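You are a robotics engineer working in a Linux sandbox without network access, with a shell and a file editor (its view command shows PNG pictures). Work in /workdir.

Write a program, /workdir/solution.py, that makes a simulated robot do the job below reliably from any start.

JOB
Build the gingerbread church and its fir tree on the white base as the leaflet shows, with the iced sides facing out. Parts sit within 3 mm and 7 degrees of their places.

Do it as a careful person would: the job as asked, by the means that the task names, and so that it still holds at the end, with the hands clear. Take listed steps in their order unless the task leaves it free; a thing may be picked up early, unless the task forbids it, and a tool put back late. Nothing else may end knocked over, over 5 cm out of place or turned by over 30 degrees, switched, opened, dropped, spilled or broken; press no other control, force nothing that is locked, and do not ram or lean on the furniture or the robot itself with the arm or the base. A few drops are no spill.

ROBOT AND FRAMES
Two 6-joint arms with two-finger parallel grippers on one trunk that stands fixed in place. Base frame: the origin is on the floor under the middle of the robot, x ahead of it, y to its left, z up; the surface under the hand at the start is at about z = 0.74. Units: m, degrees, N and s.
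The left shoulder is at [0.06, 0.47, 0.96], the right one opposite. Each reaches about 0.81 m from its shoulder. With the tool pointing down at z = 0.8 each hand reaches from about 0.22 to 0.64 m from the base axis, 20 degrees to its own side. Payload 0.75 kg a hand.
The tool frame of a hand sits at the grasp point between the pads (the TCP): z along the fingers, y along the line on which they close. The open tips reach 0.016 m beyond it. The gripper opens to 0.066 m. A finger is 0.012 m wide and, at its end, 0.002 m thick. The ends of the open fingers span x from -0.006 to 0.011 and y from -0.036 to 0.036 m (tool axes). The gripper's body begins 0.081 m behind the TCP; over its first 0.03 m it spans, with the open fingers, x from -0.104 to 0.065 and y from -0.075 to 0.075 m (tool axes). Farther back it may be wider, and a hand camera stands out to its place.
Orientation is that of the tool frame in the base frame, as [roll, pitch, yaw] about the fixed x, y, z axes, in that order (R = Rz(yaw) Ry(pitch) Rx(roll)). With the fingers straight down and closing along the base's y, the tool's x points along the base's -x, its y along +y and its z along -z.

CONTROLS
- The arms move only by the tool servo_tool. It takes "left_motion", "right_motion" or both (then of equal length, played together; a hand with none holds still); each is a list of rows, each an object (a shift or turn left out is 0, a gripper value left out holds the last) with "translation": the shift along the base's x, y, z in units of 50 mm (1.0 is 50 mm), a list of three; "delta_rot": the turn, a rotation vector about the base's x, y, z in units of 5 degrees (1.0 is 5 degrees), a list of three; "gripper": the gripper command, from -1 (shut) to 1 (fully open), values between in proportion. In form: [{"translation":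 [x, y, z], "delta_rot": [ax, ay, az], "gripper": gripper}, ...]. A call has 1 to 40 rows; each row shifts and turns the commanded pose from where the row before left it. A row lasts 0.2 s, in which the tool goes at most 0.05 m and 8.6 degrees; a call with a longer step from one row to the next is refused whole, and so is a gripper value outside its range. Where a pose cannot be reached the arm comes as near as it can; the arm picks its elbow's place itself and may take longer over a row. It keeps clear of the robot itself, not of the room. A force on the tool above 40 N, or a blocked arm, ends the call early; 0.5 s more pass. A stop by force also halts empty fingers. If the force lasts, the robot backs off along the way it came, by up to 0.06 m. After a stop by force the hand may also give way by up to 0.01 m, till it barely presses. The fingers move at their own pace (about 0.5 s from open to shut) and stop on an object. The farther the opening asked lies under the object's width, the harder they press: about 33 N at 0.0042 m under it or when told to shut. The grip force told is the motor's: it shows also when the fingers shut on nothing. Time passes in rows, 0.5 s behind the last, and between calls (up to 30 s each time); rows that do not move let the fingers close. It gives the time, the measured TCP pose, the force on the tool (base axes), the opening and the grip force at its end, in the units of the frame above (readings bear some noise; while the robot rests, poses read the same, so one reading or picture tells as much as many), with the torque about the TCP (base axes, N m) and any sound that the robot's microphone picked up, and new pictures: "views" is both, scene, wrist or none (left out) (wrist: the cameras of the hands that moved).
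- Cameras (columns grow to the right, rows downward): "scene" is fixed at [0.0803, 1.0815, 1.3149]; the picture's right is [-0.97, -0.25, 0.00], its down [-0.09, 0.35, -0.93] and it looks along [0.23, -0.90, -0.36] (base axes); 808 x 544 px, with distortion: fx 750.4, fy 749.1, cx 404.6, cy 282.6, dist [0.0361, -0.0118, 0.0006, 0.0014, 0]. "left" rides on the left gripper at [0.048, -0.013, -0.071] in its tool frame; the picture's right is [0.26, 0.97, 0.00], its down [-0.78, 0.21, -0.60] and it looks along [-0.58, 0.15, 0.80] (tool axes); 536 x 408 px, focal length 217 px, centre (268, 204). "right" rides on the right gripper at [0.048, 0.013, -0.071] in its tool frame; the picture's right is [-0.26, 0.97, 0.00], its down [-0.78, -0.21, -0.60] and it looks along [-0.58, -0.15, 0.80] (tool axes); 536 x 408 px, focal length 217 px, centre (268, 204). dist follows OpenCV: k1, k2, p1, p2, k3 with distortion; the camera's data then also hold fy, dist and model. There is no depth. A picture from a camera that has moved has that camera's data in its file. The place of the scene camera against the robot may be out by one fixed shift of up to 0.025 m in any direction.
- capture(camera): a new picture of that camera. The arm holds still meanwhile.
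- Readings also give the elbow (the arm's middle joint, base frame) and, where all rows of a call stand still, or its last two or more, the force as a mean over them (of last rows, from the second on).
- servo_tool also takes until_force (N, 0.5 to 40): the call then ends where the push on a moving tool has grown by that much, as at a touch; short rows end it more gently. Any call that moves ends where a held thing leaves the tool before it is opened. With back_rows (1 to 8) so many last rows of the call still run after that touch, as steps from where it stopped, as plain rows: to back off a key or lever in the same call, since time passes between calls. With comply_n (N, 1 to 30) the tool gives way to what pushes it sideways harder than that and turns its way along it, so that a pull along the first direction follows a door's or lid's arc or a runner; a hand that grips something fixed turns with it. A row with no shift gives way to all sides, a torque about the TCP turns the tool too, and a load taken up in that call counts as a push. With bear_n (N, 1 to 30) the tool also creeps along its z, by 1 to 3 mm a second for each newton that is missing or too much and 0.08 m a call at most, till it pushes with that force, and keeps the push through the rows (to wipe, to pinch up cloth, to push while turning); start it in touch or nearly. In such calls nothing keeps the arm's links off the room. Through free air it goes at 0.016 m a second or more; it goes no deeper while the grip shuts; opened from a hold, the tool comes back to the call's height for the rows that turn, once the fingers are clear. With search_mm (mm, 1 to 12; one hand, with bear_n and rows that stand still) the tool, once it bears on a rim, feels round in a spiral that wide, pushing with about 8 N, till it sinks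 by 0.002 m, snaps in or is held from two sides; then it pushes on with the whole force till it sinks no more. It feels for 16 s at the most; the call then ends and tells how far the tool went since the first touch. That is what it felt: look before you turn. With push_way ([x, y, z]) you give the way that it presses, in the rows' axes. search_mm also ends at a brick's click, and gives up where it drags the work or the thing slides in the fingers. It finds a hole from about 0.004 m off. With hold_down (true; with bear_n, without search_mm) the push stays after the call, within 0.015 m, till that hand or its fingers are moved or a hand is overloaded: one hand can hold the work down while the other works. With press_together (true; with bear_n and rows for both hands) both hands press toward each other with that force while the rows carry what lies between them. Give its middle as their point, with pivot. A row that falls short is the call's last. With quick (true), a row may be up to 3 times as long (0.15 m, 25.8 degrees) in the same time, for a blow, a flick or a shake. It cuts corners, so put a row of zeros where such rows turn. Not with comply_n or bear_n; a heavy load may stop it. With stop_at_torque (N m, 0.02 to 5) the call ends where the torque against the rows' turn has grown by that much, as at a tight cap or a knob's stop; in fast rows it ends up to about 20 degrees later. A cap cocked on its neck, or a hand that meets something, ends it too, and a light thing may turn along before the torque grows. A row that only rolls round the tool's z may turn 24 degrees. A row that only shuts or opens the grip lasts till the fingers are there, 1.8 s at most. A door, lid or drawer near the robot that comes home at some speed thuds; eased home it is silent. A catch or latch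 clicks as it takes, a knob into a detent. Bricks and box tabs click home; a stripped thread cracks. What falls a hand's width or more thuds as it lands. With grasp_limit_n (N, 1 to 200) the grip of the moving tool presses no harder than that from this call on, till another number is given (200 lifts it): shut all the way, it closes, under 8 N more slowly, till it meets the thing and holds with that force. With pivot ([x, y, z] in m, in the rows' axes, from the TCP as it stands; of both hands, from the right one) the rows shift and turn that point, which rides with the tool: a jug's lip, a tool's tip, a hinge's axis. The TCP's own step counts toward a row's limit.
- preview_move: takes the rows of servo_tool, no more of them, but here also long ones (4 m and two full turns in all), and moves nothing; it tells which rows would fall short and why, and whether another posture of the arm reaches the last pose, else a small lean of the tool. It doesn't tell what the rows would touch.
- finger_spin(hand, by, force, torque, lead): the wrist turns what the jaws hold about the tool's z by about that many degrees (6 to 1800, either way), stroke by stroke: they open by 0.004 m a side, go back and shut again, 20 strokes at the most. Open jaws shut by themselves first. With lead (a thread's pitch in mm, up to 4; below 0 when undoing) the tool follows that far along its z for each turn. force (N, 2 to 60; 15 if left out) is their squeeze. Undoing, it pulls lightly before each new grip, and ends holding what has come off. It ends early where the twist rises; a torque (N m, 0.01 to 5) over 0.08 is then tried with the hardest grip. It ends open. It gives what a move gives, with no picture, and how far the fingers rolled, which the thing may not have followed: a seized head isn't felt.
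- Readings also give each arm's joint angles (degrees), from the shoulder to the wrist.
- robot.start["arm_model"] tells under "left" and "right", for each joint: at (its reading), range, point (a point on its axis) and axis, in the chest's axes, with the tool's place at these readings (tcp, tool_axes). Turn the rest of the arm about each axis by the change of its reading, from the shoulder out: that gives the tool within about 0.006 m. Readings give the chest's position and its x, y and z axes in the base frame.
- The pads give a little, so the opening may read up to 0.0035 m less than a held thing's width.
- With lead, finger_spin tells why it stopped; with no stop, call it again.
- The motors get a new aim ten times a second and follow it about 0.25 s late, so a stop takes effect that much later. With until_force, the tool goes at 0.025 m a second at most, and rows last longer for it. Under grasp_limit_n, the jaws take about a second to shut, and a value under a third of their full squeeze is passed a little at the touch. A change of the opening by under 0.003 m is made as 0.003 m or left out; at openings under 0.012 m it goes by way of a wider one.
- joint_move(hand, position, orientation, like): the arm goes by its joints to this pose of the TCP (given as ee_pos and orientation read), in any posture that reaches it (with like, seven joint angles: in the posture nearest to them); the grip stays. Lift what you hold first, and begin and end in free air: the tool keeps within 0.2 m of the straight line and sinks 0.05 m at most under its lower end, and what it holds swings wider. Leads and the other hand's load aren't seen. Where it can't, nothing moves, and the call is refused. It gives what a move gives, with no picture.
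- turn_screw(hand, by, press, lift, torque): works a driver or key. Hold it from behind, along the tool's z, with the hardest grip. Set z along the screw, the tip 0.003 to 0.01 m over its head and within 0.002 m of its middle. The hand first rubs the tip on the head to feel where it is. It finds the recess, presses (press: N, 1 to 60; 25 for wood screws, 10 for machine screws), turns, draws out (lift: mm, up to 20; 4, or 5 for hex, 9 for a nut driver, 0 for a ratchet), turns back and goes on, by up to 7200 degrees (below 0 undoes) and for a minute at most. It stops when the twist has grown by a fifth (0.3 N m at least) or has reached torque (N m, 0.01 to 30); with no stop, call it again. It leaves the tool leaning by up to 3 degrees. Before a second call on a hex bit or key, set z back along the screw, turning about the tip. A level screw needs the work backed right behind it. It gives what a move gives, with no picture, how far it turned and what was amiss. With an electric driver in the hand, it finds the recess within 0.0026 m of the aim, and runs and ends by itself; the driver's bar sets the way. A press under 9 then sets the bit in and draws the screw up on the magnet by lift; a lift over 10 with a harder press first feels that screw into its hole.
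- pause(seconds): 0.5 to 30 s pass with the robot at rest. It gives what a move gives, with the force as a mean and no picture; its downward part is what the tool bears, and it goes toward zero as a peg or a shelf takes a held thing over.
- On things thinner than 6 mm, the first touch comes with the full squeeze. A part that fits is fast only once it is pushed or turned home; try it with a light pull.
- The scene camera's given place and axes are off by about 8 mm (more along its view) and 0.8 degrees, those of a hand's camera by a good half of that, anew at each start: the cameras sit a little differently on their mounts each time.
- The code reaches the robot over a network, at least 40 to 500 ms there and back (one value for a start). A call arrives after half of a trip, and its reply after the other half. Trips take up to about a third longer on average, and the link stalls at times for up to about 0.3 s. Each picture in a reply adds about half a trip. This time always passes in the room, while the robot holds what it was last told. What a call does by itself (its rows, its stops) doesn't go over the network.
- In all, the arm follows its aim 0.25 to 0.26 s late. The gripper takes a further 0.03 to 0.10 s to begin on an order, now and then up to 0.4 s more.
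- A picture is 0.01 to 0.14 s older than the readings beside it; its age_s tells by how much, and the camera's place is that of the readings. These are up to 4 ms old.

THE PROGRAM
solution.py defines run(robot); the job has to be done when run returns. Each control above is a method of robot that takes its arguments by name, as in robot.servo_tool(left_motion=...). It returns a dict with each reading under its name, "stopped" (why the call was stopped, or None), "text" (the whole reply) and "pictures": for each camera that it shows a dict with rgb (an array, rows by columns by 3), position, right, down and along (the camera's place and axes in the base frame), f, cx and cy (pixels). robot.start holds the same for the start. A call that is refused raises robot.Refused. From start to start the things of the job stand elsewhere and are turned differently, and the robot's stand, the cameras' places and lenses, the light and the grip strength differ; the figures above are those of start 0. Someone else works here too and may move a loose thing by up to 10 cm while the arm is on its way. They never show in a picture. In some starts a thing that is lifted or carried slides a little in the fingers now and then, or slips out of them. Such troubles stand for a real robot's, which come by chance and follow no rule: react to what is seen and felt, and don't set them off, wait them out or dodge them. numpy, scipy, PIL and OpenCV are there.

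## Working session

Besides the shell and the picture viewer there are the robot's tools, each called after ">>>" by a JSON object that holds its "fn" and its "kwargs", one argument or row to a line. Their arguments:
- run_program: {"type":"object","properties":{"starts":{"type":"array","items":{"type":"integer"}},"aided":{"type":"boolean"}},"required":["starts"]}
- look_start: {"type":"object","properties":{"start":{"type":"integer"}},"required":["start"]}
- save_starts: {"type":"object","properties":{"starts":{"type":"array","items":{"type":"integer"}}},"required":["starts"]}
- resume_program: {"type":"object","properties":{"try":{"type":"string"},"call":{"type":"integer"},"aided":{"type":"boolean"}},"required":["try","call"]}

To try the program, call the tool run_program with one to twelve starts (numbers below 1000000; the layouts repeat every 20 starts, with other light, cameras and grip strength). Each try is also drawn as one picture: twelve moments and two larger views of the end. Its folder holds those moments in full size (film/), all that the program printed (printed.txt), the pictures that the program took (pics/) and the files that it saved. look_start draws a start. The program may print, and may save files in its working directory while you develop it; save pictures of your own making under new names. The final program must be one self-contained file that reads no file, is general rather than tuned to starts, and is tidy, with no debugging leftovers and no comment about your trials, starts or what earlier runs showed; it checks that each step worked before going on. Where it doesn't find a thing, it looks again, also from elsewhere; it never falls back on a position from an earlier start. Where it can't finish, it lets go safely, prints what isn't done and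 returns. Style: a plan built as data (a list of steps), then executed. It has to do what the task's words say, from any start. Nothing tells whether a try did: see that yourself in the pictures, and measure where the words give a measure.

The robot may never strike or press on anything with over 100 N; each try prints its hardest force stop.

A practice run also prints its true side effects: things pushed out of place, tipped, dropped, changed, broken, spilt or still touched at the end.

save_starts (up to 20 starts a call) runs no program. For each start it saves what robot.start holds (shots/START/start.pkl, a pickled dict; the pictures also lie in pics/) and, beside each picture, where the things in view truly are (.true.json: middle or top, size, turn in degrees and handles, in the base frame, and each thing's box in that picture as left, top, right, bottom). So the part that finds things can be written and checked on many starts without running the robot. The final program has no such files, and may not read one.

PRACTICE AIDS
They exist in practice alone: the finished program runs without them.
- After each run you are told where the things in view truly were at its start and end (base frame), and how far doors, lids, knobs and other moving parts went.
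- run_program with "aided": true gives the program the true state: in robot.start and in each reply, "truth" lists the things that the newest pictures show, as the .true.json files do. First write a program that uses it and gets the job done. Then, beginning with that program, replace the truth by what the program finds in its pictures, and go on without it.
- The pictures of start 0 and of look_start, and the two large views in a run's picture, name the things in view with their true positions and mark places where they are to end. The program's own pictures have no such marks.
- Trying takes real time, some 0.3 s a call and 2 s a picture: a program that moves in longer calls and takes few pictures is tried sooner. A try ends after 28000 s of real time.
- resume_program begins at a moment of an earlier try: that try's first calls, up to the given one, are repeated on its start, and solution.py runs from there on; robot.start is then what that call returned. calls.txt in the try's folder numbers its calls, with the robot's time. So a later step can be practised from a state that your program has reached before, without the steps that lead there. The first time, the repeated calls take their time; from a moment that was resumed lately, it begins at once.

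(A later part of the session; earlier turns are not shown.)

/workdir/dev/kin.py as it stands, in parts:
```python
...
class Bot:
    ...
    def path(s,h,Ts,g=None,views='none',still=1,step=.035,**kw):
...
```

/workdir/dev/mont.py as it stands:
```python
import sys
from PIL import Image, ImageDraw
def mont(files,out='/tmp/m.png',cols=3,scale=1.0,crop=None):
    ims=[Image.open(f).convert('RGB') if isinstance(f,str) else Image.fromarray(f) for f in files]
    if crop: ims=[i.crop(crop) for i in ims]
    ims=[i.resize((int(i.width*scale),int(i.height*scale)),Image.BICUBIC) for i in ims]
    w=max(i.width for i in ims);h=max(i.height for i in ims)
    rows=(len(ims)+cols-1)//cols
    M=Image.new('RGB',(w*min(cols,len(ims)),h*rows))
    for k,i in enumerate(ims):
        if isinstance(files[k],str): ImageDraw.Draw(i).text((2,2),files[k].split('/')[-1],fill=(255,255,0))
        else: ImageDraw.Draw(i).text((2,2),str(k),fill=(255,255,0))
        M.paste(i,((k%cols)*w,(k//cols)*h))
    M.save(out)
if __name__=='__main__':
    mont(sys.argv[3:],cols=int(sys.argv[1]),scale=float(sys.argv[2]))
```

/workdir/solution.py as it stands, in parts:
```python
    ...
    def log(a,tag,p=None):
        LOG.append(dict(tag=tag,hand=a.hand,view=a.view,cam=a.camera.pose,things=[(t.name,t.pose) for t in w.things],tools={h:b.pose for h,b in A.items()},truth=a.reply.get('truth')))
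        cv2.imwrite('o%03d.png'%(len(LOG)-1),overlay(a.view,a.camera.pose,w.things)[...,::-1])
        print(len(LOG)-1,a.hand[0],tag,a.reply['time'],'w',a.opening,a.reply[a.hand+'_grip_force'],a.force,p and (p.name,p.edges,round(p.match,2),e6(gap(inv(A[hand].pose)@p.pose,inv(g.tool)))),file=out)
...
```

```bash
cd /workdir; cat runs/007_start0/out.txt; cat runs/007_start16/out.txt; ls runs/007_start0 | head -100 | tr '\n' ' '
```

```text
0 l start 0.0 w 66.0 0.1 [ 0.5 -0.3  0.6] None
1 r start 0.0 w 66.0 0.2 [ 0.  -0.4 -0.2] None
2 r above 11.3 w 25.9 0.1 [-8.1 -3.5  1. ] ('long wall', 978, 0.48, '[-2.24 -4.40 34.75 | 1.01 -0.28 0.26]')
3 r at 15.8 w 25.9 0.1 [-3.76 -1.95  1.61] ('long wall', 1139, 0.39, '[-1.51 0.53 0.02 | 0.23 -0.07 0.17]')
4 r shut 17.6 w 6.7 32.7 [-3.09 -1.39  2.67] ('long wall', 963, 0.38, '[-1.83 0.57 0.65 | -1.42 -0.26 -0.01]')
5 r lift 19.4 w 6.5 33.1 [ 0.3 -0.3 -6.4] ('long wall', 950, 0.52, '[-1.89 0.43 0.71 | -0.80 -0.52 -0.12]')
6 r show 22.6 w 6.5 33.2 [-11.2 -14.6  -7.3] ('long wall', 716, 0.45, '[-1.87 0.38 0.90 | -0.70 -0.68 -0.17]')
7 l side 28.8 w 66.0 0.1 [-5.2  6.3  1.1] ('long wall', 1414, 0.88, '[-1.66 0.67 0.61 | -0.32 -0.30 -0.29]')
8 l side 34.1 w 66.0 0.1 [-12.6   7.    1.3] ('long wall', 948, 0.78, '[-1.73 0.66 0.61 | -0.03 -0.15 -0.23]')
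9 r back 42.1 w 6.5 33.0 [ 9.9  4.1 -3.6] ('long wall', 823, 0.44, '[-1.50 0.20 0.74 | -0.24 -0.32 -0.34]')
10 r z20 [0.25 0.33 20.59 | 0.24 -0.12 0.16] 43.7 w 6.5 32.6 [2.  1.4 3. ] ('long wall', 793, 0.42, '[-1.48 0.09 0.72 | -0.23 -0.38 -0.33]')
11 r z15 [-0.28 -1.37 13.38 | -0.39 0.01 0.23] 44.9 w 6.5 32.5 [ 0.6 -0.8  3.2] ('long wall', 794, 0.41, '[-1.48 0.09 0.72 | -0.23 -0.42 -0.34]')
12 r in [0.45 0.21 5.98 | 0.39 0.34 -0.08] 46.5 w 6.5 32.5 [1.5 0.3 3.6] ('long wall', 806, 0.47, '[-1.41 -0.24 0.63 | 0.09 -0.69 -0.43]')
13 r off 49.3 w 25.4 0.1 [-0.8  0.4 -4.9] ('long wall', 647, 0.57, '[-1.37 -0.13 42.23 | 3.35 1.44 -0.18]')
14 r above 56.7 w 65.5 0.1 [0.5 0.4 3.7] ('tower lid', 1140, 0.54, '[-4.73 3.78 42.42 | -2.21 0.66 -1.10]')
15 r at 60.0 w 65.5 0.0 [ 2.96 -0.05 -5.54] ('tower lid', 1727, 0.44, '[-0.05 0.06 -0.43 | 0.13 0.10 -0.42]')
16 r shut 61.8 w 54.199999999999996 32.8 [ 3.65 -0.01 -0.9 ] ('tower lid', 1521, 0.22, '[-1.75 -0.73 0.08 | 0.36 -0.45 -0.12]')
17 r lift 63.5 w 54.199999999999996 32.8 [ 6.4  0.1 -6.7] ('tower lid', 1500, 0.3, '[-0.77 -1.14 -0.20 | 0.31 0.14 -0.21]')
18 r show 67.1 w 54.199999999999996 32.7 [ 0.3  0.7 -4.9] ('tower lid', 1447, 0.33, '[-0.66 -1.26 -0.16 | 0.15 0.37 -0.39]')
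19 l side 73.9 w 66.0 0.1 [-5.5  4.   4. ] ('tower lid', 364, 0.07, '[-0.66 -1.27 -0.15 | 0.15 0.37 -0.39]')
20 l side 80.3 w 65.8 0.0 [-2.4 10.9  3.6] ('tower lid', 0, 0.0, '[-0.66 -1.27 -0.15 | 0.15 0.37 -0.39]')
21 r back 90.0 w 54.199999999999996 32.9 [-5.2  1.6  3.9] ('tower lid', 1466, 0.37, '[-0.61 -1.38 -0.24 | 0.44 0.42 -0.21]')
22 r z20 [-0.12 0.07 20.27 | -0.32 -0.12 0.27] 91.8 w 54.199999999999996 32.5 [-4.1 -1.2  3.4] ('tower lid', 1473, 0.3, '[-0.61 -1.38 -0.28 | 0.48 0.39 -0.17]')
23 r z15 [-2.32 -0.09 15.13 | -0.02 0.66 -0.22] 93.0 w 54.199999999999996 32.8 [ 1.5 -0.5  4.1] ('tower lid', 1473, 0.31, '[-0.62 -1.39 -0.30 | 0.51 0.37 -0.16]')
24 r in [2.51 0.39 4.95 | -0.11 -0.10 0.30] 94.8 w 54.199999999999996 32.9 [-4.9  1.   3.7] ('tower lid', 1513, 0.3, '[-0.61 -1.39 -0.35 | 0.57 0.40 -0.13]')
25 r off 97.8 w 66.0 0.0 [ 6.5  1.1 -7.1] ('tower lid', 1137, 0.61, '[-4.49 -1.58 41.47 | 0.36 0.66 -0.42]')
26 r above 105.4 w 25.9 0.0 [-8.7 -4.   1.1] ('gable wall', 756, 0.36, '[-5.52 -6.30 31.16 | 1.84 -1.23 0.82]')
27 r at 109.2 w 25.9 0.1 [-6.43 -2.82  0.67] ('gable wall', 1193, 0.3, '[1.52 -0.85 -0.72 | 0.15 0.12 0.05]')
28 r shut 111.0 w 6.7 32.7 [-4.63 -2.19  1.08] ('gable wall', 714, 0.61, '[1.40 -1.22 0.62 | 0.80 0.36 0.05]')
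29 r lift 112.8 w 6.7 33.1 [ 0.9  1.1 -6.4] ('gable wall', 723, 0.62, '[1.45 -1.38 1.09 | 0.83 0.52 0.10]')
30 r show 116.2 w 6.7 32.6 [-10.  -14.5  -7.6] ('gable wall', 656, 0.57, '[1.25 -1.31 1.35 | 0.75 0.41 -0.11]')
31 l side 122.0 w 66.0 0.1 [-4.5  7.6 -0.1] ('gable wall', 1086, 0.88, '[1.40 -1.15 0.49 | 0.96 0.36 -0.26]')
32 l side 127.3 w 66.0 0.1 [-12.3   7.2   0.6] ('gable wall', 808, 0.76, '[1.42 -1.03 0.43 | 0.47 0.29 -0.09]')
33 r back 135.4 w 6.5 33.1 [14.7  6.8 -2.7] ('gable wall', 757, 0.58, '[1.44 -0.85 0.71 | 0.42 0.24 -0.14]')
34 r z20 [-0.78 -0.47 19.41 | 0.18 -0.26 0.67] 136.7 w 6.5 32.9 [12.9  6.5 -2.6] ('gable wall', 756, 0.6, '[1.44 -0.80 0.77 | 0.39 0.23 -0.18]')
35 r z15 [-1.26 0.91 17.81 | 0.25 0.39 -0.23] 137.8 w 6.5 33.5 [-1.4 -0.8  2. ] ('gable wall', 783, 0.65, '[1.50 -0.80 0.81 | 0.39 0.26 -0.17]')
36 r in [0.29 0.23 3.69 | 0.27 -0.15 0.11] 139.8 w 6.5 33.1 [0.1 0.1 3.5] ('gable wall', 755, 0.62, '[1.44 -0.68 0.88 | 0.32 0.24 -0.29]')
37 r off 142.2 w 25.4 0.1 [ 0.5  0.9 -5.4] ('gable wall', 788, 0.8, '[1.27 -1.52 39.25 | 0.15 -0.66 0.17]')
38 r above 145.7 w 43.4 0.0 [ 5.4  7.1 -3.7] ('roof', 3000, 0.72, '[-0.80 2.17 45.93 | -1.19 -0.52 -0.74]')
39 r at 149.8 w 43.4 0.1 [-2.35 -2.54 -2.43] ('roof', 4215, 0.35, '[-0.64 1.78 -0.25 | -0.19 -0.11 0.03]')
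40 r shut 151.6 w 18.0 33.0 [ 0.01  0.15 -0.71] ('roof', 3787, 0.29, '[-0.27 0.99 0.26 | -2.25 -0.58 -0.01]')
41 r lift 153.4 w 18.0 33.0 [-0.4 -0.3 -7.7] ('roof', 3813, 0.36, '[-0.30 0.42 0.77 | -2.22 -1.09 -0.06]')
42 r show 156.0 w 18.0 32.9 [ -8.6 -12.5  -5.4] ('roof', 3231, 0.36, '[-0.28 0.35 0.91 | -2.09 -1.05 0.05]')
43 l side 163.1 w 66.0 0.1 [-0.4  0.5  2.1] ('roof', 82, 0.0, '[-0.28 0.35 0.91 | -2.09 -1.05 0.05]')
44 l side 167.8 w 66.0 0.1 [-4.1  6.7  3.7] ('roof', 0, 0.0, '[-0.28 0.35 0.91 | -2.09 -1.05 0.05]')
45 r back 175.3 w 18.0 33.5 [ 6.6  7.9 -5.8] ('roof', 3801, 0.36, '[-0.37 -0.04 1.43 | -1.84 -0.88 0.31]')
46 r z20 [1.70 -0.67 19.78 | 0.44 -0.26 0.32] 176.7 w 18.0 33.2 [-4.2 -5.6  2. ] ('roof', 3808, 0.36, '[-0.38 -0.05 1.47 | -1.79 -0.90 0.32]')
47 r z15 [-2.95 -0.34 15.16 | -0.14 0.29 -0.24] 178.1 w 18.0 32.9 [-4.6 -6.2  0.7] ('roof', 3811, 0.35, '[-0.38 -0.06 1.49 | -1.77 -0.91 0.32]')
48 r in [-0.04 2.18 5.93 | -0.07 -0.80 -0.12] 179.9 w 18.0 33.2 [0.7 1.7 3.4] ('roof', 3797, 0.37, '[-0.45 -0.35 2.03 | -1.53 -0.24 0.69]')
49 r off 182.7 w 43.9 0.0 [ 0.4  0.7 -5.3] ('roof', 3047, 0.67, '[-1.96 -0.94 46.44 | 0.25 -1.17 -0.04]')
50 r above 185.4 w 27.799999999999997 0.0 [ 6.3  4.9 -5.2] ('peppermint stick', 415, 0.22, '[3.45 1.41 46.03 | 0.36 1.29 -0.08]')
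51 r at 189.5 w 27.799999999999997 0.1 [-0.52 -0.71 -6.37] ('peppermint stick', 633, 0.18, '[0.92 1.06 1.14 | -0.19 0.16 -0.10]')
52 r shut 191.2 w 6.5 33.3 [-1.48 -1.18 -1.35] ('peppermint stick', 456, 0.01, '[1.06 1.84 2.15 | -0.48 -0.15 0.18]')
53 r lift 192.9 w 6.2 32.8 [-1.4 -0.7 -7.7] ('peppermint stick', 478, 0.0, '[1.06 1.84 2.15 | -0.48 -0.15 0.18]')
54 r show 196.3 w 6.2 32.7 [-2.7 -2.5  0.9] ('peppermint stick', 536, 0.43, '[1.08 1.13 2.31 | -0.73 -0.10 0.09]')
55 l side 203.6 w 66.0 0.1 [-2.9  8.4  2.7] ('peppermint stick', 846, 0.01, '[1.11 1.13 2.27 | -0.72 -0.11 0.09]')
56 l side 217.6 w 66.0 0.0 [-6.8  3.8  3.8] ('peppermint stick', 173, 0.01, '[1.11 1.13 2.25 | -0.72 -0.12 0.09]')
57 r back 227.4 w 6.2 33.3 [ 6.2  5.5 -3.6] ('peppermint stick', 486, 0.26, '[1.01 1.02 2.10 | -0.78 -0.58 0.13]')
58 r z20 [0.79 0.51 16.14 | -0.46 -0.04 0.10] 229.2 w 6.2 33.3 [2.5 1.3 3.9] ('peppermint stick', 465, 0.18, '[1.01 1.02 2.09 | -0.78 -0.58 0.13]')
59 r z15 [-0.64 -0.22 14.49 | 0.13 -0.44 0.17] 230.4 w 6.2 32.9 [2.  1.8 4.5] ('peppermint stick', 464, 0.18, '[1.01 1.02 2.09 | -0.78 -0.58 0.13]')
60 r in [0.53 0.19 4.66 | -0.07 -0.04 0.26] 232.2 w 6.2 32.8 [0.9 1.7 4.1] ('peppermint stick', 459, 0.11, '[1.04 1.00 2.08 | -0.77 -0.59 0.13]')
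61 r off 235.2 w 28.299999999999997 0.1 [ 0.9 -0.9 -7.1] ('peppermint stick', 400, 0.28, '[-0.33 0.56 45.79 | -1.03 0.28 0.20]')
0 l start 0.0 w 66.0 0.0 [-0.9  1.3 -0.3] None
1 r start 0.0 w 66.0 0.0 [-0.1 -1.3  0.5] None
2 l above 11.8 w 26.0 0.1 [-8.6  5.5  0.2] ('wide tower wall', 815, 0.35, '[-1.54 5.97 24.33 | -0.89 -0.79 -0.10]')
3 l at 16.0 w 26.0 0.0 [-7.27  4.56 -1.1 ] ('wide tower wall', 1010, 0.29, '[1.50 -3.32 0.88 | 0.29 0.05 0.14]')
4 l shut 17.9 w 6.5 32.9 [ 0.29 -0.17  1.03] ('wide tower wall', 608, 0.32, '[2.58 -2.69 1.07 | 1.72 0.63 0.38]')
5 l lift 19.8 w 6.5 33.3 [ 1.3 -0.5 -6.9] ('wide tower wall', 622, 0.32, '[2.46 -2.37 1.24 | 1.33 0.51 0.52]')
6 l show 22.5 w 6.5 33.4 [ 1.4 -0.5 -0.8] ('wide tower wall', 537, 0.34, '[2.49 -2.29 1.45 | 1.27 0.57 0.79]')
7 r side 29.5 w 66.0 0.0 [-2.9 -7.7  3.4] ('wide tower wall', 1271, 0.7, '[2.48 -2.15 1.40 | 0.40 0.95 0.34]')
8 r side 40.5 w 66.0 0.1 [-5.9 -6.   3.8] ('wide tower wall', 1256, 0.51, '[2.65 -2.32 1.74 | 0.97 -0.01 -0.67]')
9 l back 49.7 w 6.5 33.2 [ 3.  -1.6 -4.1] ('wide tower wall', 644, 0.09, '[2.65 -2.32 1.74 | 0.97 -0.01 -0.67]')
10 l z20 [4.66 4.23 26.56 | 0.92 0.29 -0.37] 51.4 w 6.5 33.4 [0.2 0.5 3.1] ('wide tower wall', 633, 0.27, '[2.55 -1.93 1.71 | 0.94 0.29 -0.39]')
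11 l z15 [0.34 -0.22 13.31 | 0.13 -0.24 -0.20] 52.9 w 6.5 33.1 [ 3.3 -2.1  1.7] ('wide tower wall', 613, 0.27, '[2.63 -1.90 1.83 | 0.89 0.40 -0.18]')
12 l in [-0.10 0.21 5.16 | 0.43 0.69 -0.92] 54.5 w 6.5 33.2 [-0.1  0.   2.7] ('wide tower wall', 607, 0.35, '[2.67 -1.63 2.02 | 0.60 0.54 0.71]')
13 l off 57.3 w 26.4 0.1 [ 1.7 -1.3 -5. ] ('wide tower wall', 544, 0.61, '[3.03 -2.82 42.30 | -0.32 -0.35 -0.44]')
14 l above 60.7 w 26.4 0.0 [ 0.2 -0.6  4.2] ('fir tree foot', 325, 0.12, '[3.50 -5.87 53.71 | 1.45 1.56 0.14]')
15 l at 65.7 w 26.4 0.1 [ 3.93 -6.01 -5.53] ('fir tree foot', 575, 0.3, '[0.22 -0.28 -0.38 | 0.27 0.18 -0.14]')
16 l shut 67.6 w 7.1000000000000005 33.6 [ 3.58 -4.59 -1.1 ] ('fir tree foot', 217, 0.37, '[-0.25 -0.84 -0.09 | -1.05 -0.53 -0.14]')
17 l lift 69.5 w 7.1000000000000005 33.2 [ 0.1 -0.7 -6.8] ('fir tree foot', 233, 0.42, '[-0.33 -0.89 0.08 | -1.07 -0.87 -0.01]')
18 l show 72.8 w 7.1000000000000005 32.6 [ 2.6 -2.   3.4] ('fir tree foot', 181, 0.55, '[-0.65 -1.11 0.25 | -0.69 -0.79 -0.20]')
19 r side 79.1 w 66.0 0.2 [-4.1 -5.9  3.6] ('fir tree foot', 71, 0.0, '[-0.85 -1.15 0.22 | -0.71 -0.77 -0.21]')
20 r side 86.6 w 66.0 0.0 [-11.3  -7.6   2.1] ('fir tree foot', 176, 0.15, '[-0.86 -1.15 0.21 | -0.70 -0.77 -0.22]')
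21 l back 95.0 w 7.1000000000000005 33.2 [ 5.7 -7.6 -3.3] ('fir tree foot', 236, 0.43, '[-1.17 -1.39 0.52 | -0.25 -0.78 -0.05]')
22 l z20 [-0.78 -0.69 17.69 | -0.33 0.10 0.14] 96.9 w 7.1000000000000005 32.6 [-0.1  0.4  3.8] ('fir tree foot', 233, 0.42, '[-1.22 -1.48 0.77 | -0.15 -0.76 0.06]')
23 l z15 [-0.16 -0.94 14.75 | -0.21 0.21 -0.23] 98.1 w 7.1000000000000005 33.0 [-1.   1.8  2.8] ('fir tree foot', 226, 0.41, '[-1.26 -1.52 0.95 | -0.08 -0.77 0.17]')
24 l in [0.98 1.61 4.44 | 0.09 -0.30 -0.15] 100.0 w 7.1000000000000005 33.0 [ 0.2 -1.2  3.3] ('fir tree foot', 204, 0.42, '[-1.34 -1.70 1.20 | 0.04 -0.93 0.51]')
25 l off 102.6 w 26.0 0.0 [ 0.2  0.8 -6.3] ('fir tree foot', 387, 0.41, '[-1.12 -0.06 44.72 | 1.40 -0.33 0.71]')
26 l above 105.2 w 26.0 0.1 [-4.6  3.4  1.2] ('fir tree top', 204, 0.48, '[0.62 -2.79 42.49 | -0.00 0.03 -0.20]')
27 l at 109.6 w 26.0 0.0 [ 5.16 -3.27 -5.09] ('fir tree top', 275, 0.37, '[1.35 -3.79 1.95 | 0.64 0.42 0.23]')
28 l shut 111.5 w 5.0 33.5 [ 3.93 -2.24 -1.26] ('fir tree top', 165, 0.41, '[1.00 -3.67 2.05 | 0.28 -0.09 -0.72]')
29 l lift 113.4 w 4.7 32.5 [ 0.6 -0.2 -6.7] ('fir tree top', 209, 0.35, '[1.28 -3.54 2.07 | 0.06 0.38 -0.64]')
30 l show 117.1 w 4.7 32.8 [ 6.8 -9.6 -0.2] ('fir tree top', 137, 0.33, '[1.08 -3.56 2.05 | 0.24 0.18 -0.68]')
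31 r side 123.4 w 66.0 0.1 [-3.3 -6.1  0.8] ('fir tree top', 35, 0.0, '[1.08 -3.56 2.05 | 0.24 0.18 -0.68]')
32 r side 127.7 w 66.0 0.0 [-11.2  -5.5   1.6] ('fir tree top', 213, 0.0, '[1.08 -3.56 2.05 | 0.24 0.18 -0.68]')
33 l back 137.2 w 4.7 33.3 [-2.2  1.9  2.4] ('fir tree top', 210, 0.34, '[1.02 -3.57 2.03 | 0.14 0.01 -0.41]')
34 l z20 [-1.40 -2.21 20.21 | 0.05 0.00 -0.42] 139.2 w 4.7 32.7 [ 1.2 -0.4  3.3] ('fir tree top', 205, 0.27, '[0.98 -3.57 2.02 | 0.11 -0.08 -0.37]')
35 l z15 [-0.64 -0.20 14.32 | -0.05 0.30 -0.04] 140.4 w 4.7 33.3 [-5.   2.8  2. ] ('fir tree top', 209, 0.27, '[1.06 -3.57 2.02 | 0.08 0.01 -0.35]')
36 l in [-0.23 4.79 11.01 | 0.87 -0.22 0.16] 142.3 w 5.0 33.1 [-3.1  3.  35.1] ('fir tree top', 202, 0.04, '[1.06 -3.56 2.02 | 0.09 0.01 -0.35]')
37 l off 144.9 w 26.0 0.0 [-0.3 -0.5 -5.6] ('fir tree top', 204, 0.0, '[2.12 -5.23 47.16 | 0.25 0.74 -0.14]')
38 l above 148.2 w 26.0 0.1 [-4.7  5.6  2.9] ('spire foot', 515, 0.33, '[-1.32 4.66 30.39 | -0.71 -0.94 0.12]')
39 l at 151.6 w 26.0 0.0 [ 1.18 -0.47  3.32] ('spire foot', 759, 0.27, '[1.29 -0.46 -2.03 | 0.14 0.09 -0.20]')
40 l shut 153.5 w 6.8 32.7 [-0.97  1.85  2.81] ('spire foot', 222, 0.03, '[0.83 -1.63 -2.43 | 0.37 0.04 -0.03]')
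41 l lift 155.4 w 6.8 33.3 [ 1.1  0.  -6.4] ('spire foot', 212, 0.39, '[1.01 -1.91 -2.13 | 0.13 0.19 0.00]')
42 l show 158.6 w 6.8 33.0 [-3.1  3.1 -0.3] ('spire foot', 132, 0.77, '[0.99 -2.26 -1.63 | 0.34 0.69 0.77]')
43 r side 165.8 w 66.0 0.1 [-1.4 -7.8  2.3] ('spire foot', 897, 0.29, '[1.59 -1.74 -1.04 | 0.50 0.30 0.20]')
44 r side 177.3 w 66.0 0.0 [-7.4 -4.   2.8] ('spire foot', 472, 0.0, '[1.51 -1.75 -1.03 | 0.52 0.38 0.17]')
45 l back 185.8 w 6.8 32.8 [ 7.9 -7.8 -4.6] ('spire foot', 237, 0.39, '[1.02 -1.84 -0.69 | 0.55 0.96 0.16]')
46 l z20 [-1.18 0.46 19.79 | -0.35 -0.05 -0.08] 187.8 w 6.8 32.9 [ 1.  -0.2  2.6] ('spire foot', 223, 0.39, '[0.93 -1.91 -0.55 | 0.63 0.97 0.26]')
47 l z15 [-1.51 0.34 15.25 | 0.22 0.16 -0.02] 189.1 w 6.8 33.5 [ 1.8 -1.4  3.8] ('spire foot', 229, 0.39, '[0.88 -1.97 -0.40 | 0.66 0.91 0.40]')
48 l in [1.85 -1.88 4.97 | -0.20 -0.58 -0.27] 191.0 w 6.8 32.8 [-0.2  0.2  6.8] ('spire foot', 217, 0.38, '[0.79 -2.11 -0.23 | 0.63 0.82 0.82]')
49 l off 193.8 w 26.0 0.1 [ 1.3  0.4 -5.3] ('spire foot', 494, 0.41, '[1.32 -0.64 40.76 | 0.18 0.93 0.50]')
50 l above 201.8 w 26.0 0.0 [ 0.5 -1.   2.6] ('spire top', 420, 0.36, '[-2.95 -0.47 43.82 | 0.63 0.20 0.06]')
51 l at 205.5 w 26.0 0.1 [ 0.12 -0.38  3.76] ('spire top', 697, 0.23, '[0.92 0.22 -1.86 | -0.44 0.46 0.35]')
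52 l shut 207.4 w 7.1000000000000005 33.2 [-0.48  0.21  3.12] ('spire top', 173, 0.62, '[0.53 -1.68 -2.11 | 0.53 3.80 1.40]')
53 l lift 209.4 w 7.1000000000000005 32.9 [ 1.1 -0.4 -5.9] ('spire top', 236, 0.45, '[-0.03 -1.61 -1.94 | 0.81 4.30 1.29]')
54 l show 213.2 w 7.1000000000000005 33.3 [ 5.6 -7.3 -2.1] ('spire top', 146, 0.29, '[-0.10 -2.06 -1.85 | 0.50 4.42 0.39]')
55 r side 220.2 w 66.0 0.0 [ 0.  -7.6  6.5] ('spire top', 579, 0.0, '[-0.09 -2.06 -1.85 | 0.49 4.42 0.39]')
56 r side 232.1 w 66.0 0.1 [-7.  -6.1  4.9] ('spire top', 1309, 0.01, '[-0.07 -2.12 -1.85 | 0.49 4.42 0.40]')
57 l back 241.1 w 7.1000000000000005 32.5 [-1.8  0.9  3.2] ('spire top', 232, 0.43, '[-0.25 -2.77 -1.37 | 1.40 4.69 0.02]')
58 l z20 [-1.90 0.56 21.27 | 0.11 -0.33 0.08] 243.1 w 7.1000000000000005 32.9 [ 1.  -1.   3.3] ('spire top', 237, 0.24, '[-0.26 -2.76 -1.38 | 1.41 4.69 0.02]')
59 l z15 [-1.26 0.95 18.12 | 0.46 0.09 -0.13] 244.5 w 7.1000000000000005 33.1 [-0.8  1.2 10.3] ('spire top', 241, 0.25, '[-0.26 -2.76 -1.38 | 1.41 4.69 0.02]')
60 l in [3.97 3.99 15.67 | -0.63 -0.38 2.69] 246.7 w 7.4 33.0 [-3.9  3.2 34.7] ('spire top', 228, 0.43, '[-1.06 -3.55 -0.82 | 3.75 5.28 -2.43]')
61 l off 249.6 w 26.4 0.1 [ 1.9 -0.7 -5.4] ('spire top', 484, 0.49, '[1.82 1.40 38.45 | 0.08 4.43 0.14]')
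calls.txt film film.png log.pkl o000.png o001.png o002.png o003.png o004.png o005.png o006.png o007.png o008.png o009.png o010.png o011.png o012.png o013.png o014.png o015.png o016.png o017.png o018.png o019.png o020.png o021.png o022.png o023.png o024.png o025.png o026.png o027.png o028.png o029.png o030.png o031.png o032.png o033.png o034.png o035.png o036.png o037.png o038.png o039.png o040.png o041.png o042.png o043.png o044.png o045.png o046.png o047.png o048.png o049.png o050.png o051.png o052.png o053.png o054.png o055.png o056.png o057.png o058.png o059.png o060.png o061.png out.txt pics printed.txt solution.py 
```

View /workdir/start0/pics/000_scene.png

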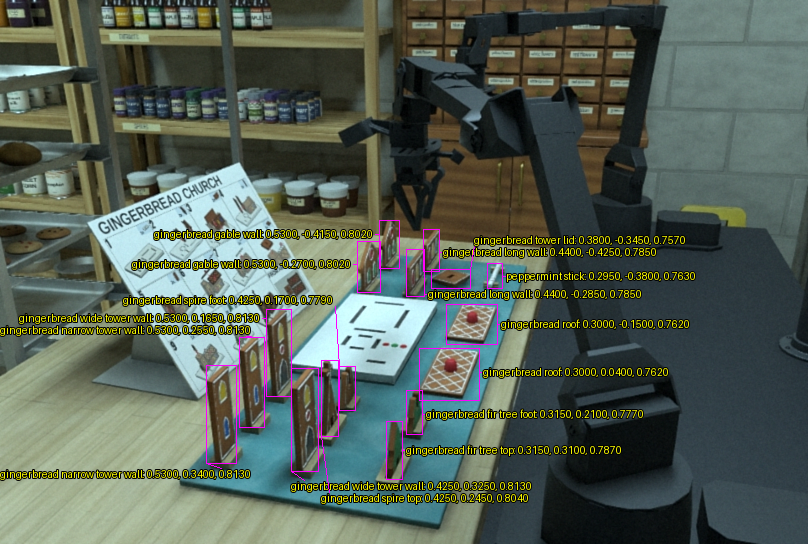

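```bash
cd /workdir/runs/007_start16; python3 ../../dev/mont.py 3 1.15 o002.png o003.png o004.png o011.png o014.png o015.png o026.png o027.png o028.png
```

```text
(no output)
```

View /tmp/m.png

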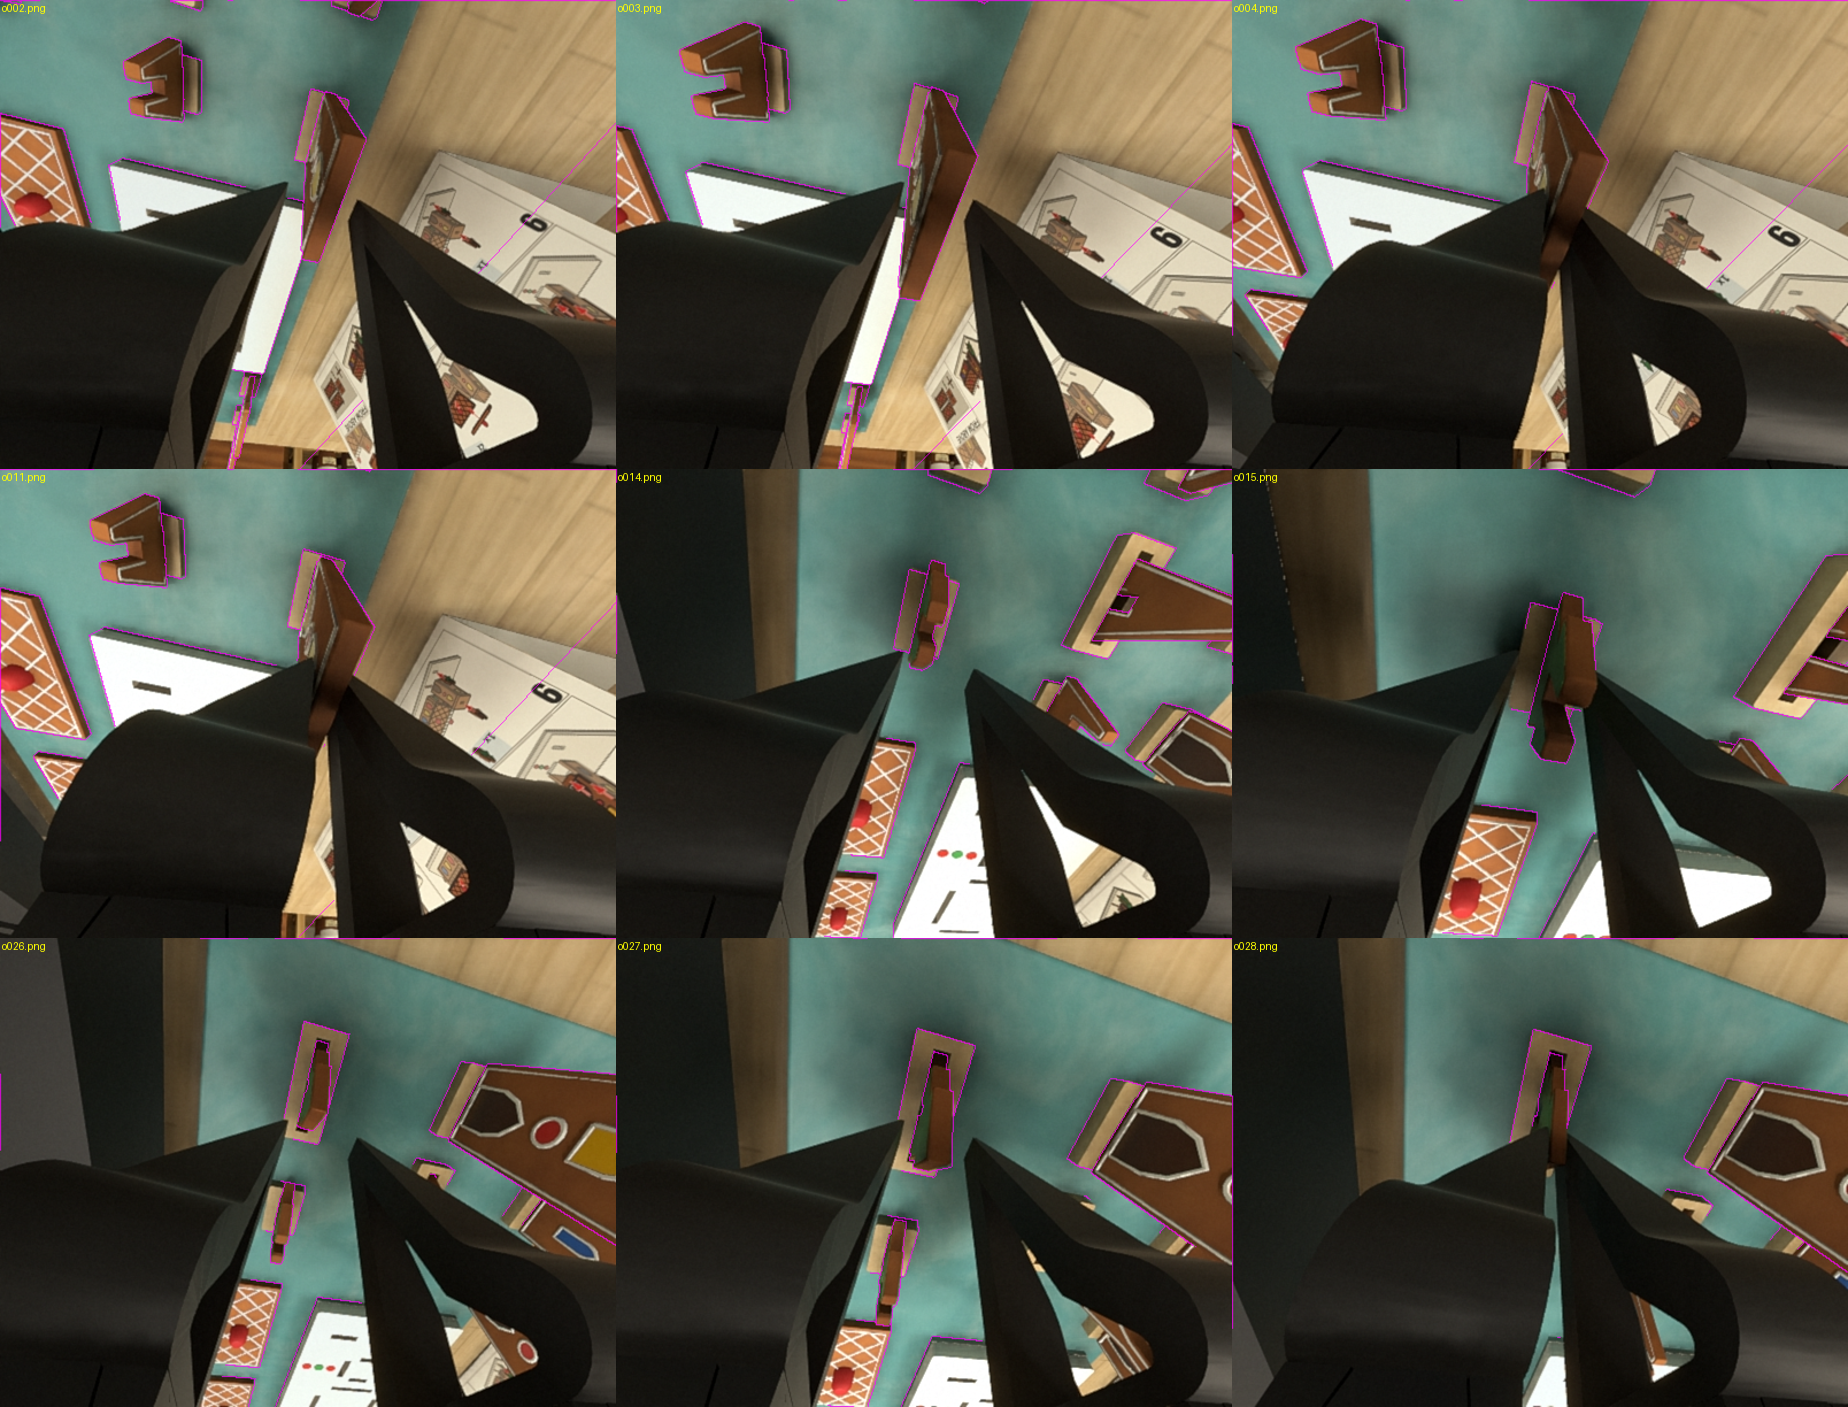

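```bash
cd /workdir/dev; cat > t12.py <<'E'
from common import *
from i_plan import *
L=pickle.load(open('../runs/007_start16/log.pkl','rb'))
for k in (3,4,5,11,27,28,29):
    l=L[k]; n='wide' if k<20 else 'tree top'
    print(k,l['tag'],[t for t in l['truth'] if n in t['name']][:2])
E
python3 t12.py; cd ../runs/007_start16; python3 - <<'E'
import sys; sys.path.insert(0,'/workdir/dev')
from common import *
from i_plan import *
L=pickle.load(open('log.pkl','rb'))
mont([L[k]['view'].rgb for k in (27,28,29,30,15,16,17,18)],cols=4,scale=3,crop=(200,50,350,270))
E
```

```text
3 at [{'name': 'gingerbread wide tower wall', 'centre': [0.48, 0.215, 0.813], 'size': [0.054, 0.008, 0.127], 'yaw': -90.0, 'tilt': 0, 'foot_top_z': [0.75, 0.877]}, {'name': 'gingerbread wide tower wall', 'centre': [0.375, 0.375, 0.813], 'size': [0.054, 0.008, 0.127], 'yaw': -90.0, 'tilt': 0, 'foot_top_z': [0.75, 0.877]}]
4 shut [{'name': 'gingerbread wide tower wall', 'centre': [0.482, 0.214, 0.814], 'size': [0.054, 0.008, 0.127], 'yaw': -90.0, 'tilt': 1, 'foot_top_z': [0.75, 0.877]}, {'name': 'gingerbread wide tower wall', 'centre': [0.375, 0.375, 0.813], 'size': [0.054, 0.008, 0.127], 'yaw': -90.0, 'tilt': 0, 'foot_top_z': [0.75, 0.877]}]
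5 lift [{'name': 'gingerbread wide tower wall', 'centre': [0.48, 0.215, 0.838], 'size': [0.054, 0.008, 0.127], 'yaw': -90.0, 'tilt': 2, 'foot_top_z': [0.774, 0.902]}, {'name': 'gingerbread wide tower wall', 'centre': [0.375, 0.375, 0.813], 'size': [0.054, 0.008, 0.127], 'yaw': -90.0, 'tilt': 0, 'foot_top_z': [0.75, 0.877]}]
11 z15 [0.34 -0.22 13.31 | 0.13 -0.24 -0.20] [{'name': 'gingerbread wide tower wall', 'centre': [0.481, 0.214, 0.824], 'size': [0.054, 0.008, 0.127], 'yaw': -91.0, 'tilt': 1, 'foot_top_z': [0.76, 0.888]}, {'name': 'gingerbread wide tower wall', 'centre': [0.375, 0.375, 0.813], 'size': [0.054, 0.008, 0.127], 'yaw': -90.0, 'tilt': 0, 'foot_top_z': [0.75, 0.877]}]
27 at [{'name': 'gingerbread fir tree top', 'centre': [0.265, 0.36, 0.787], 'size': [0.058, 0.008, 0.074], 'yaw': -90.0, 'tilt': 0, 'foot_top_z': [0.75, 0.824]}]
28 shut [{'name': 'gingerbread fir tree top', 'centre': [0.266, 0.36, 0.787], 'size': [0.058, 0.008, 0.074], 'yaw': -90.0, 'tilt': 0, 'foot_top_z': [0.75, 0.824]}]
29 lift [{'name': 'gingerbread fir tree top', 'centre': [0.263, 0.361, 0.816], 'size': [0.058, 0.008, 0.074], 'yaw': -91.0, 'tilt': 0, 'foot_top_z': [0.779, 0.853]}]
```

View /tmp/m.png

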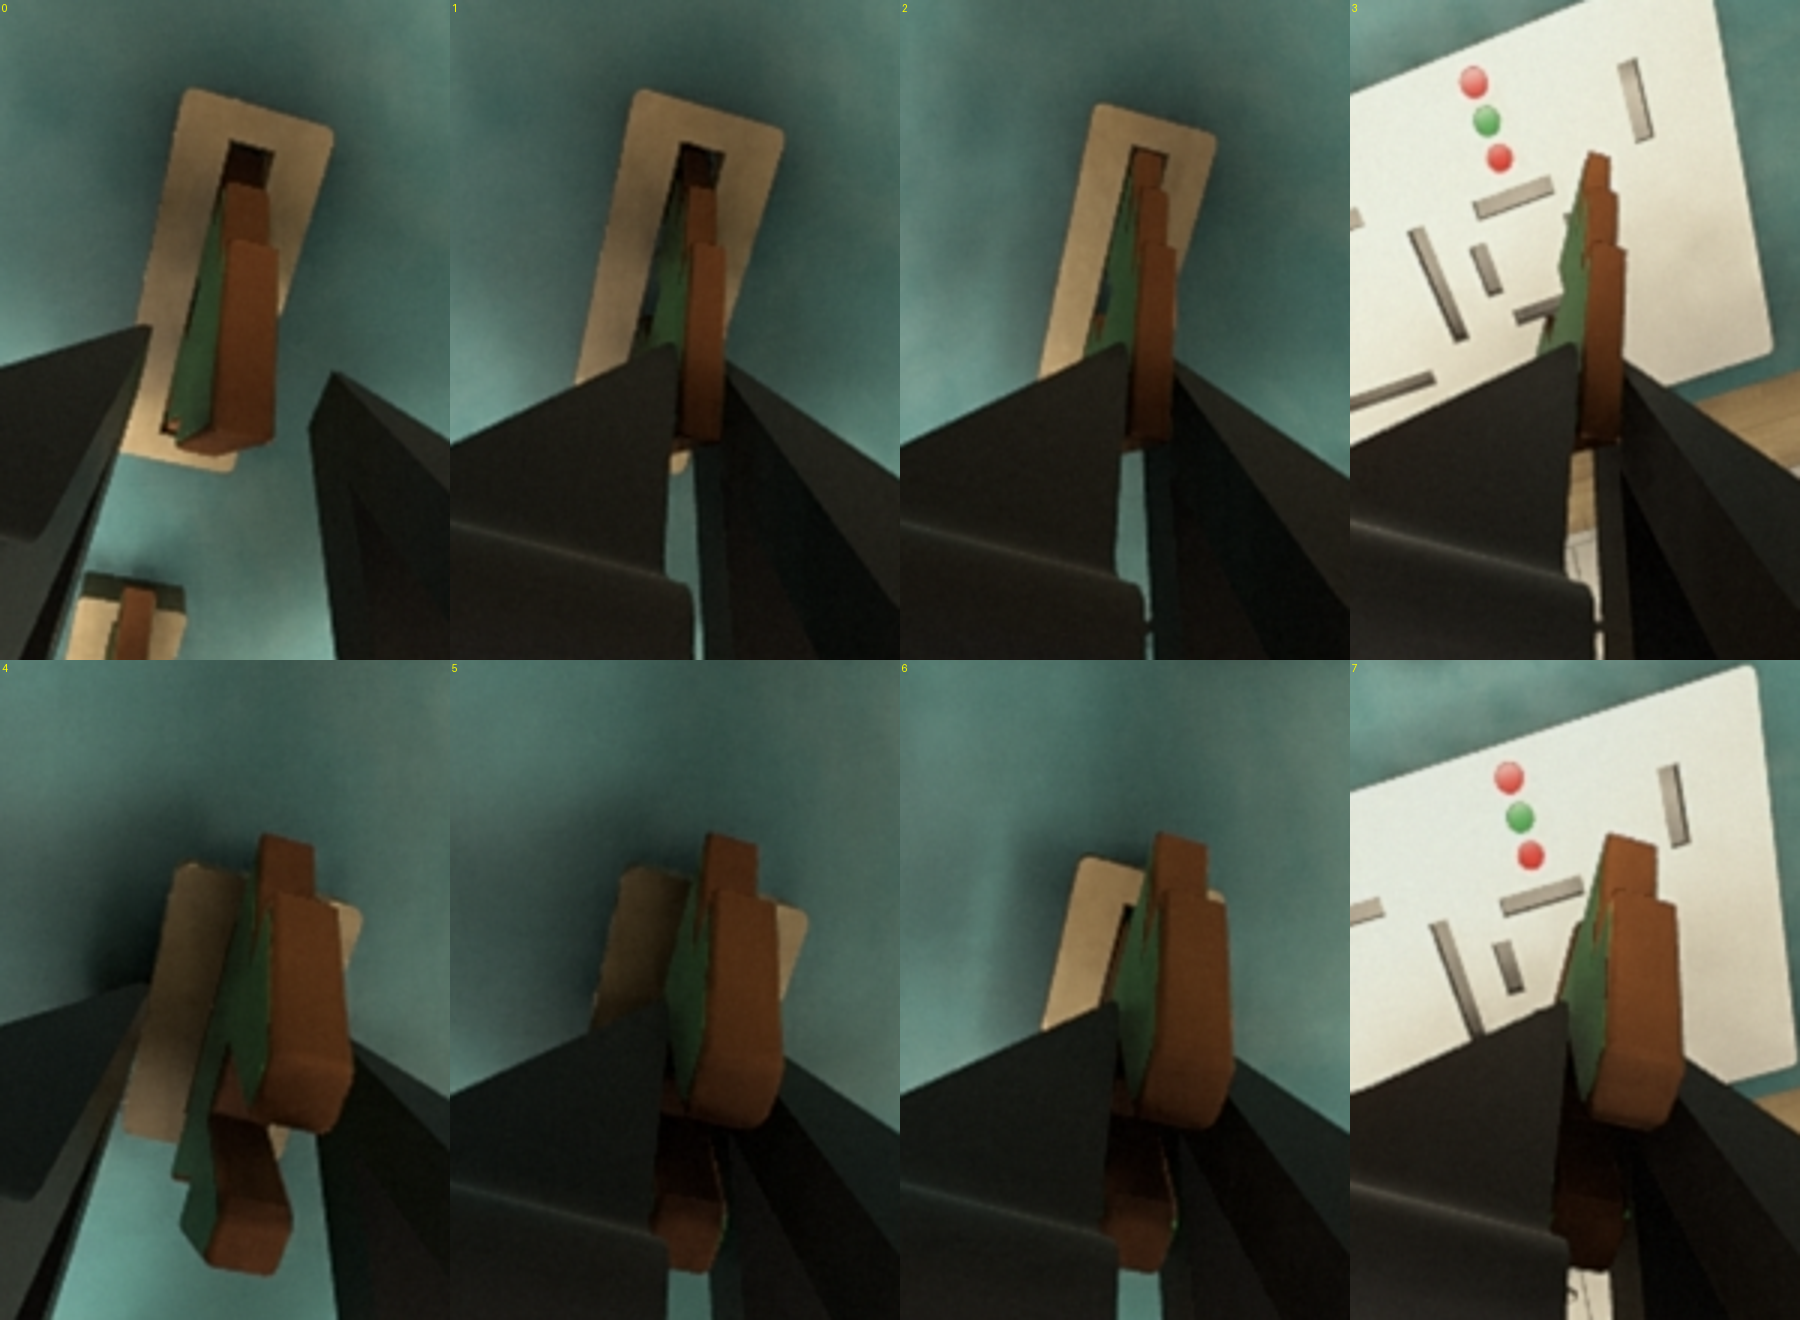

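```bash
cd /workdir/runs/007_start16; cat printed.txt | tail -5; python3 - <<'E'
import sys; sys.path.insert(0,'/workdir/dev')
from common import *
from i_plan import *
L=pickle.load(open('log.pkl','rb')); M=pickle.load(open('../007_start0/log.pkl','rb'))
mont([L[k]['view'].rgb[50:270,200:350] for k in (26,37,3,4,51,52)]+[M[k]['view'].rgb[50:270,186:336] for k in (3,4,27,28,51,52)],cols=6,scale=2.2)
E
```

```text
(no output)
```

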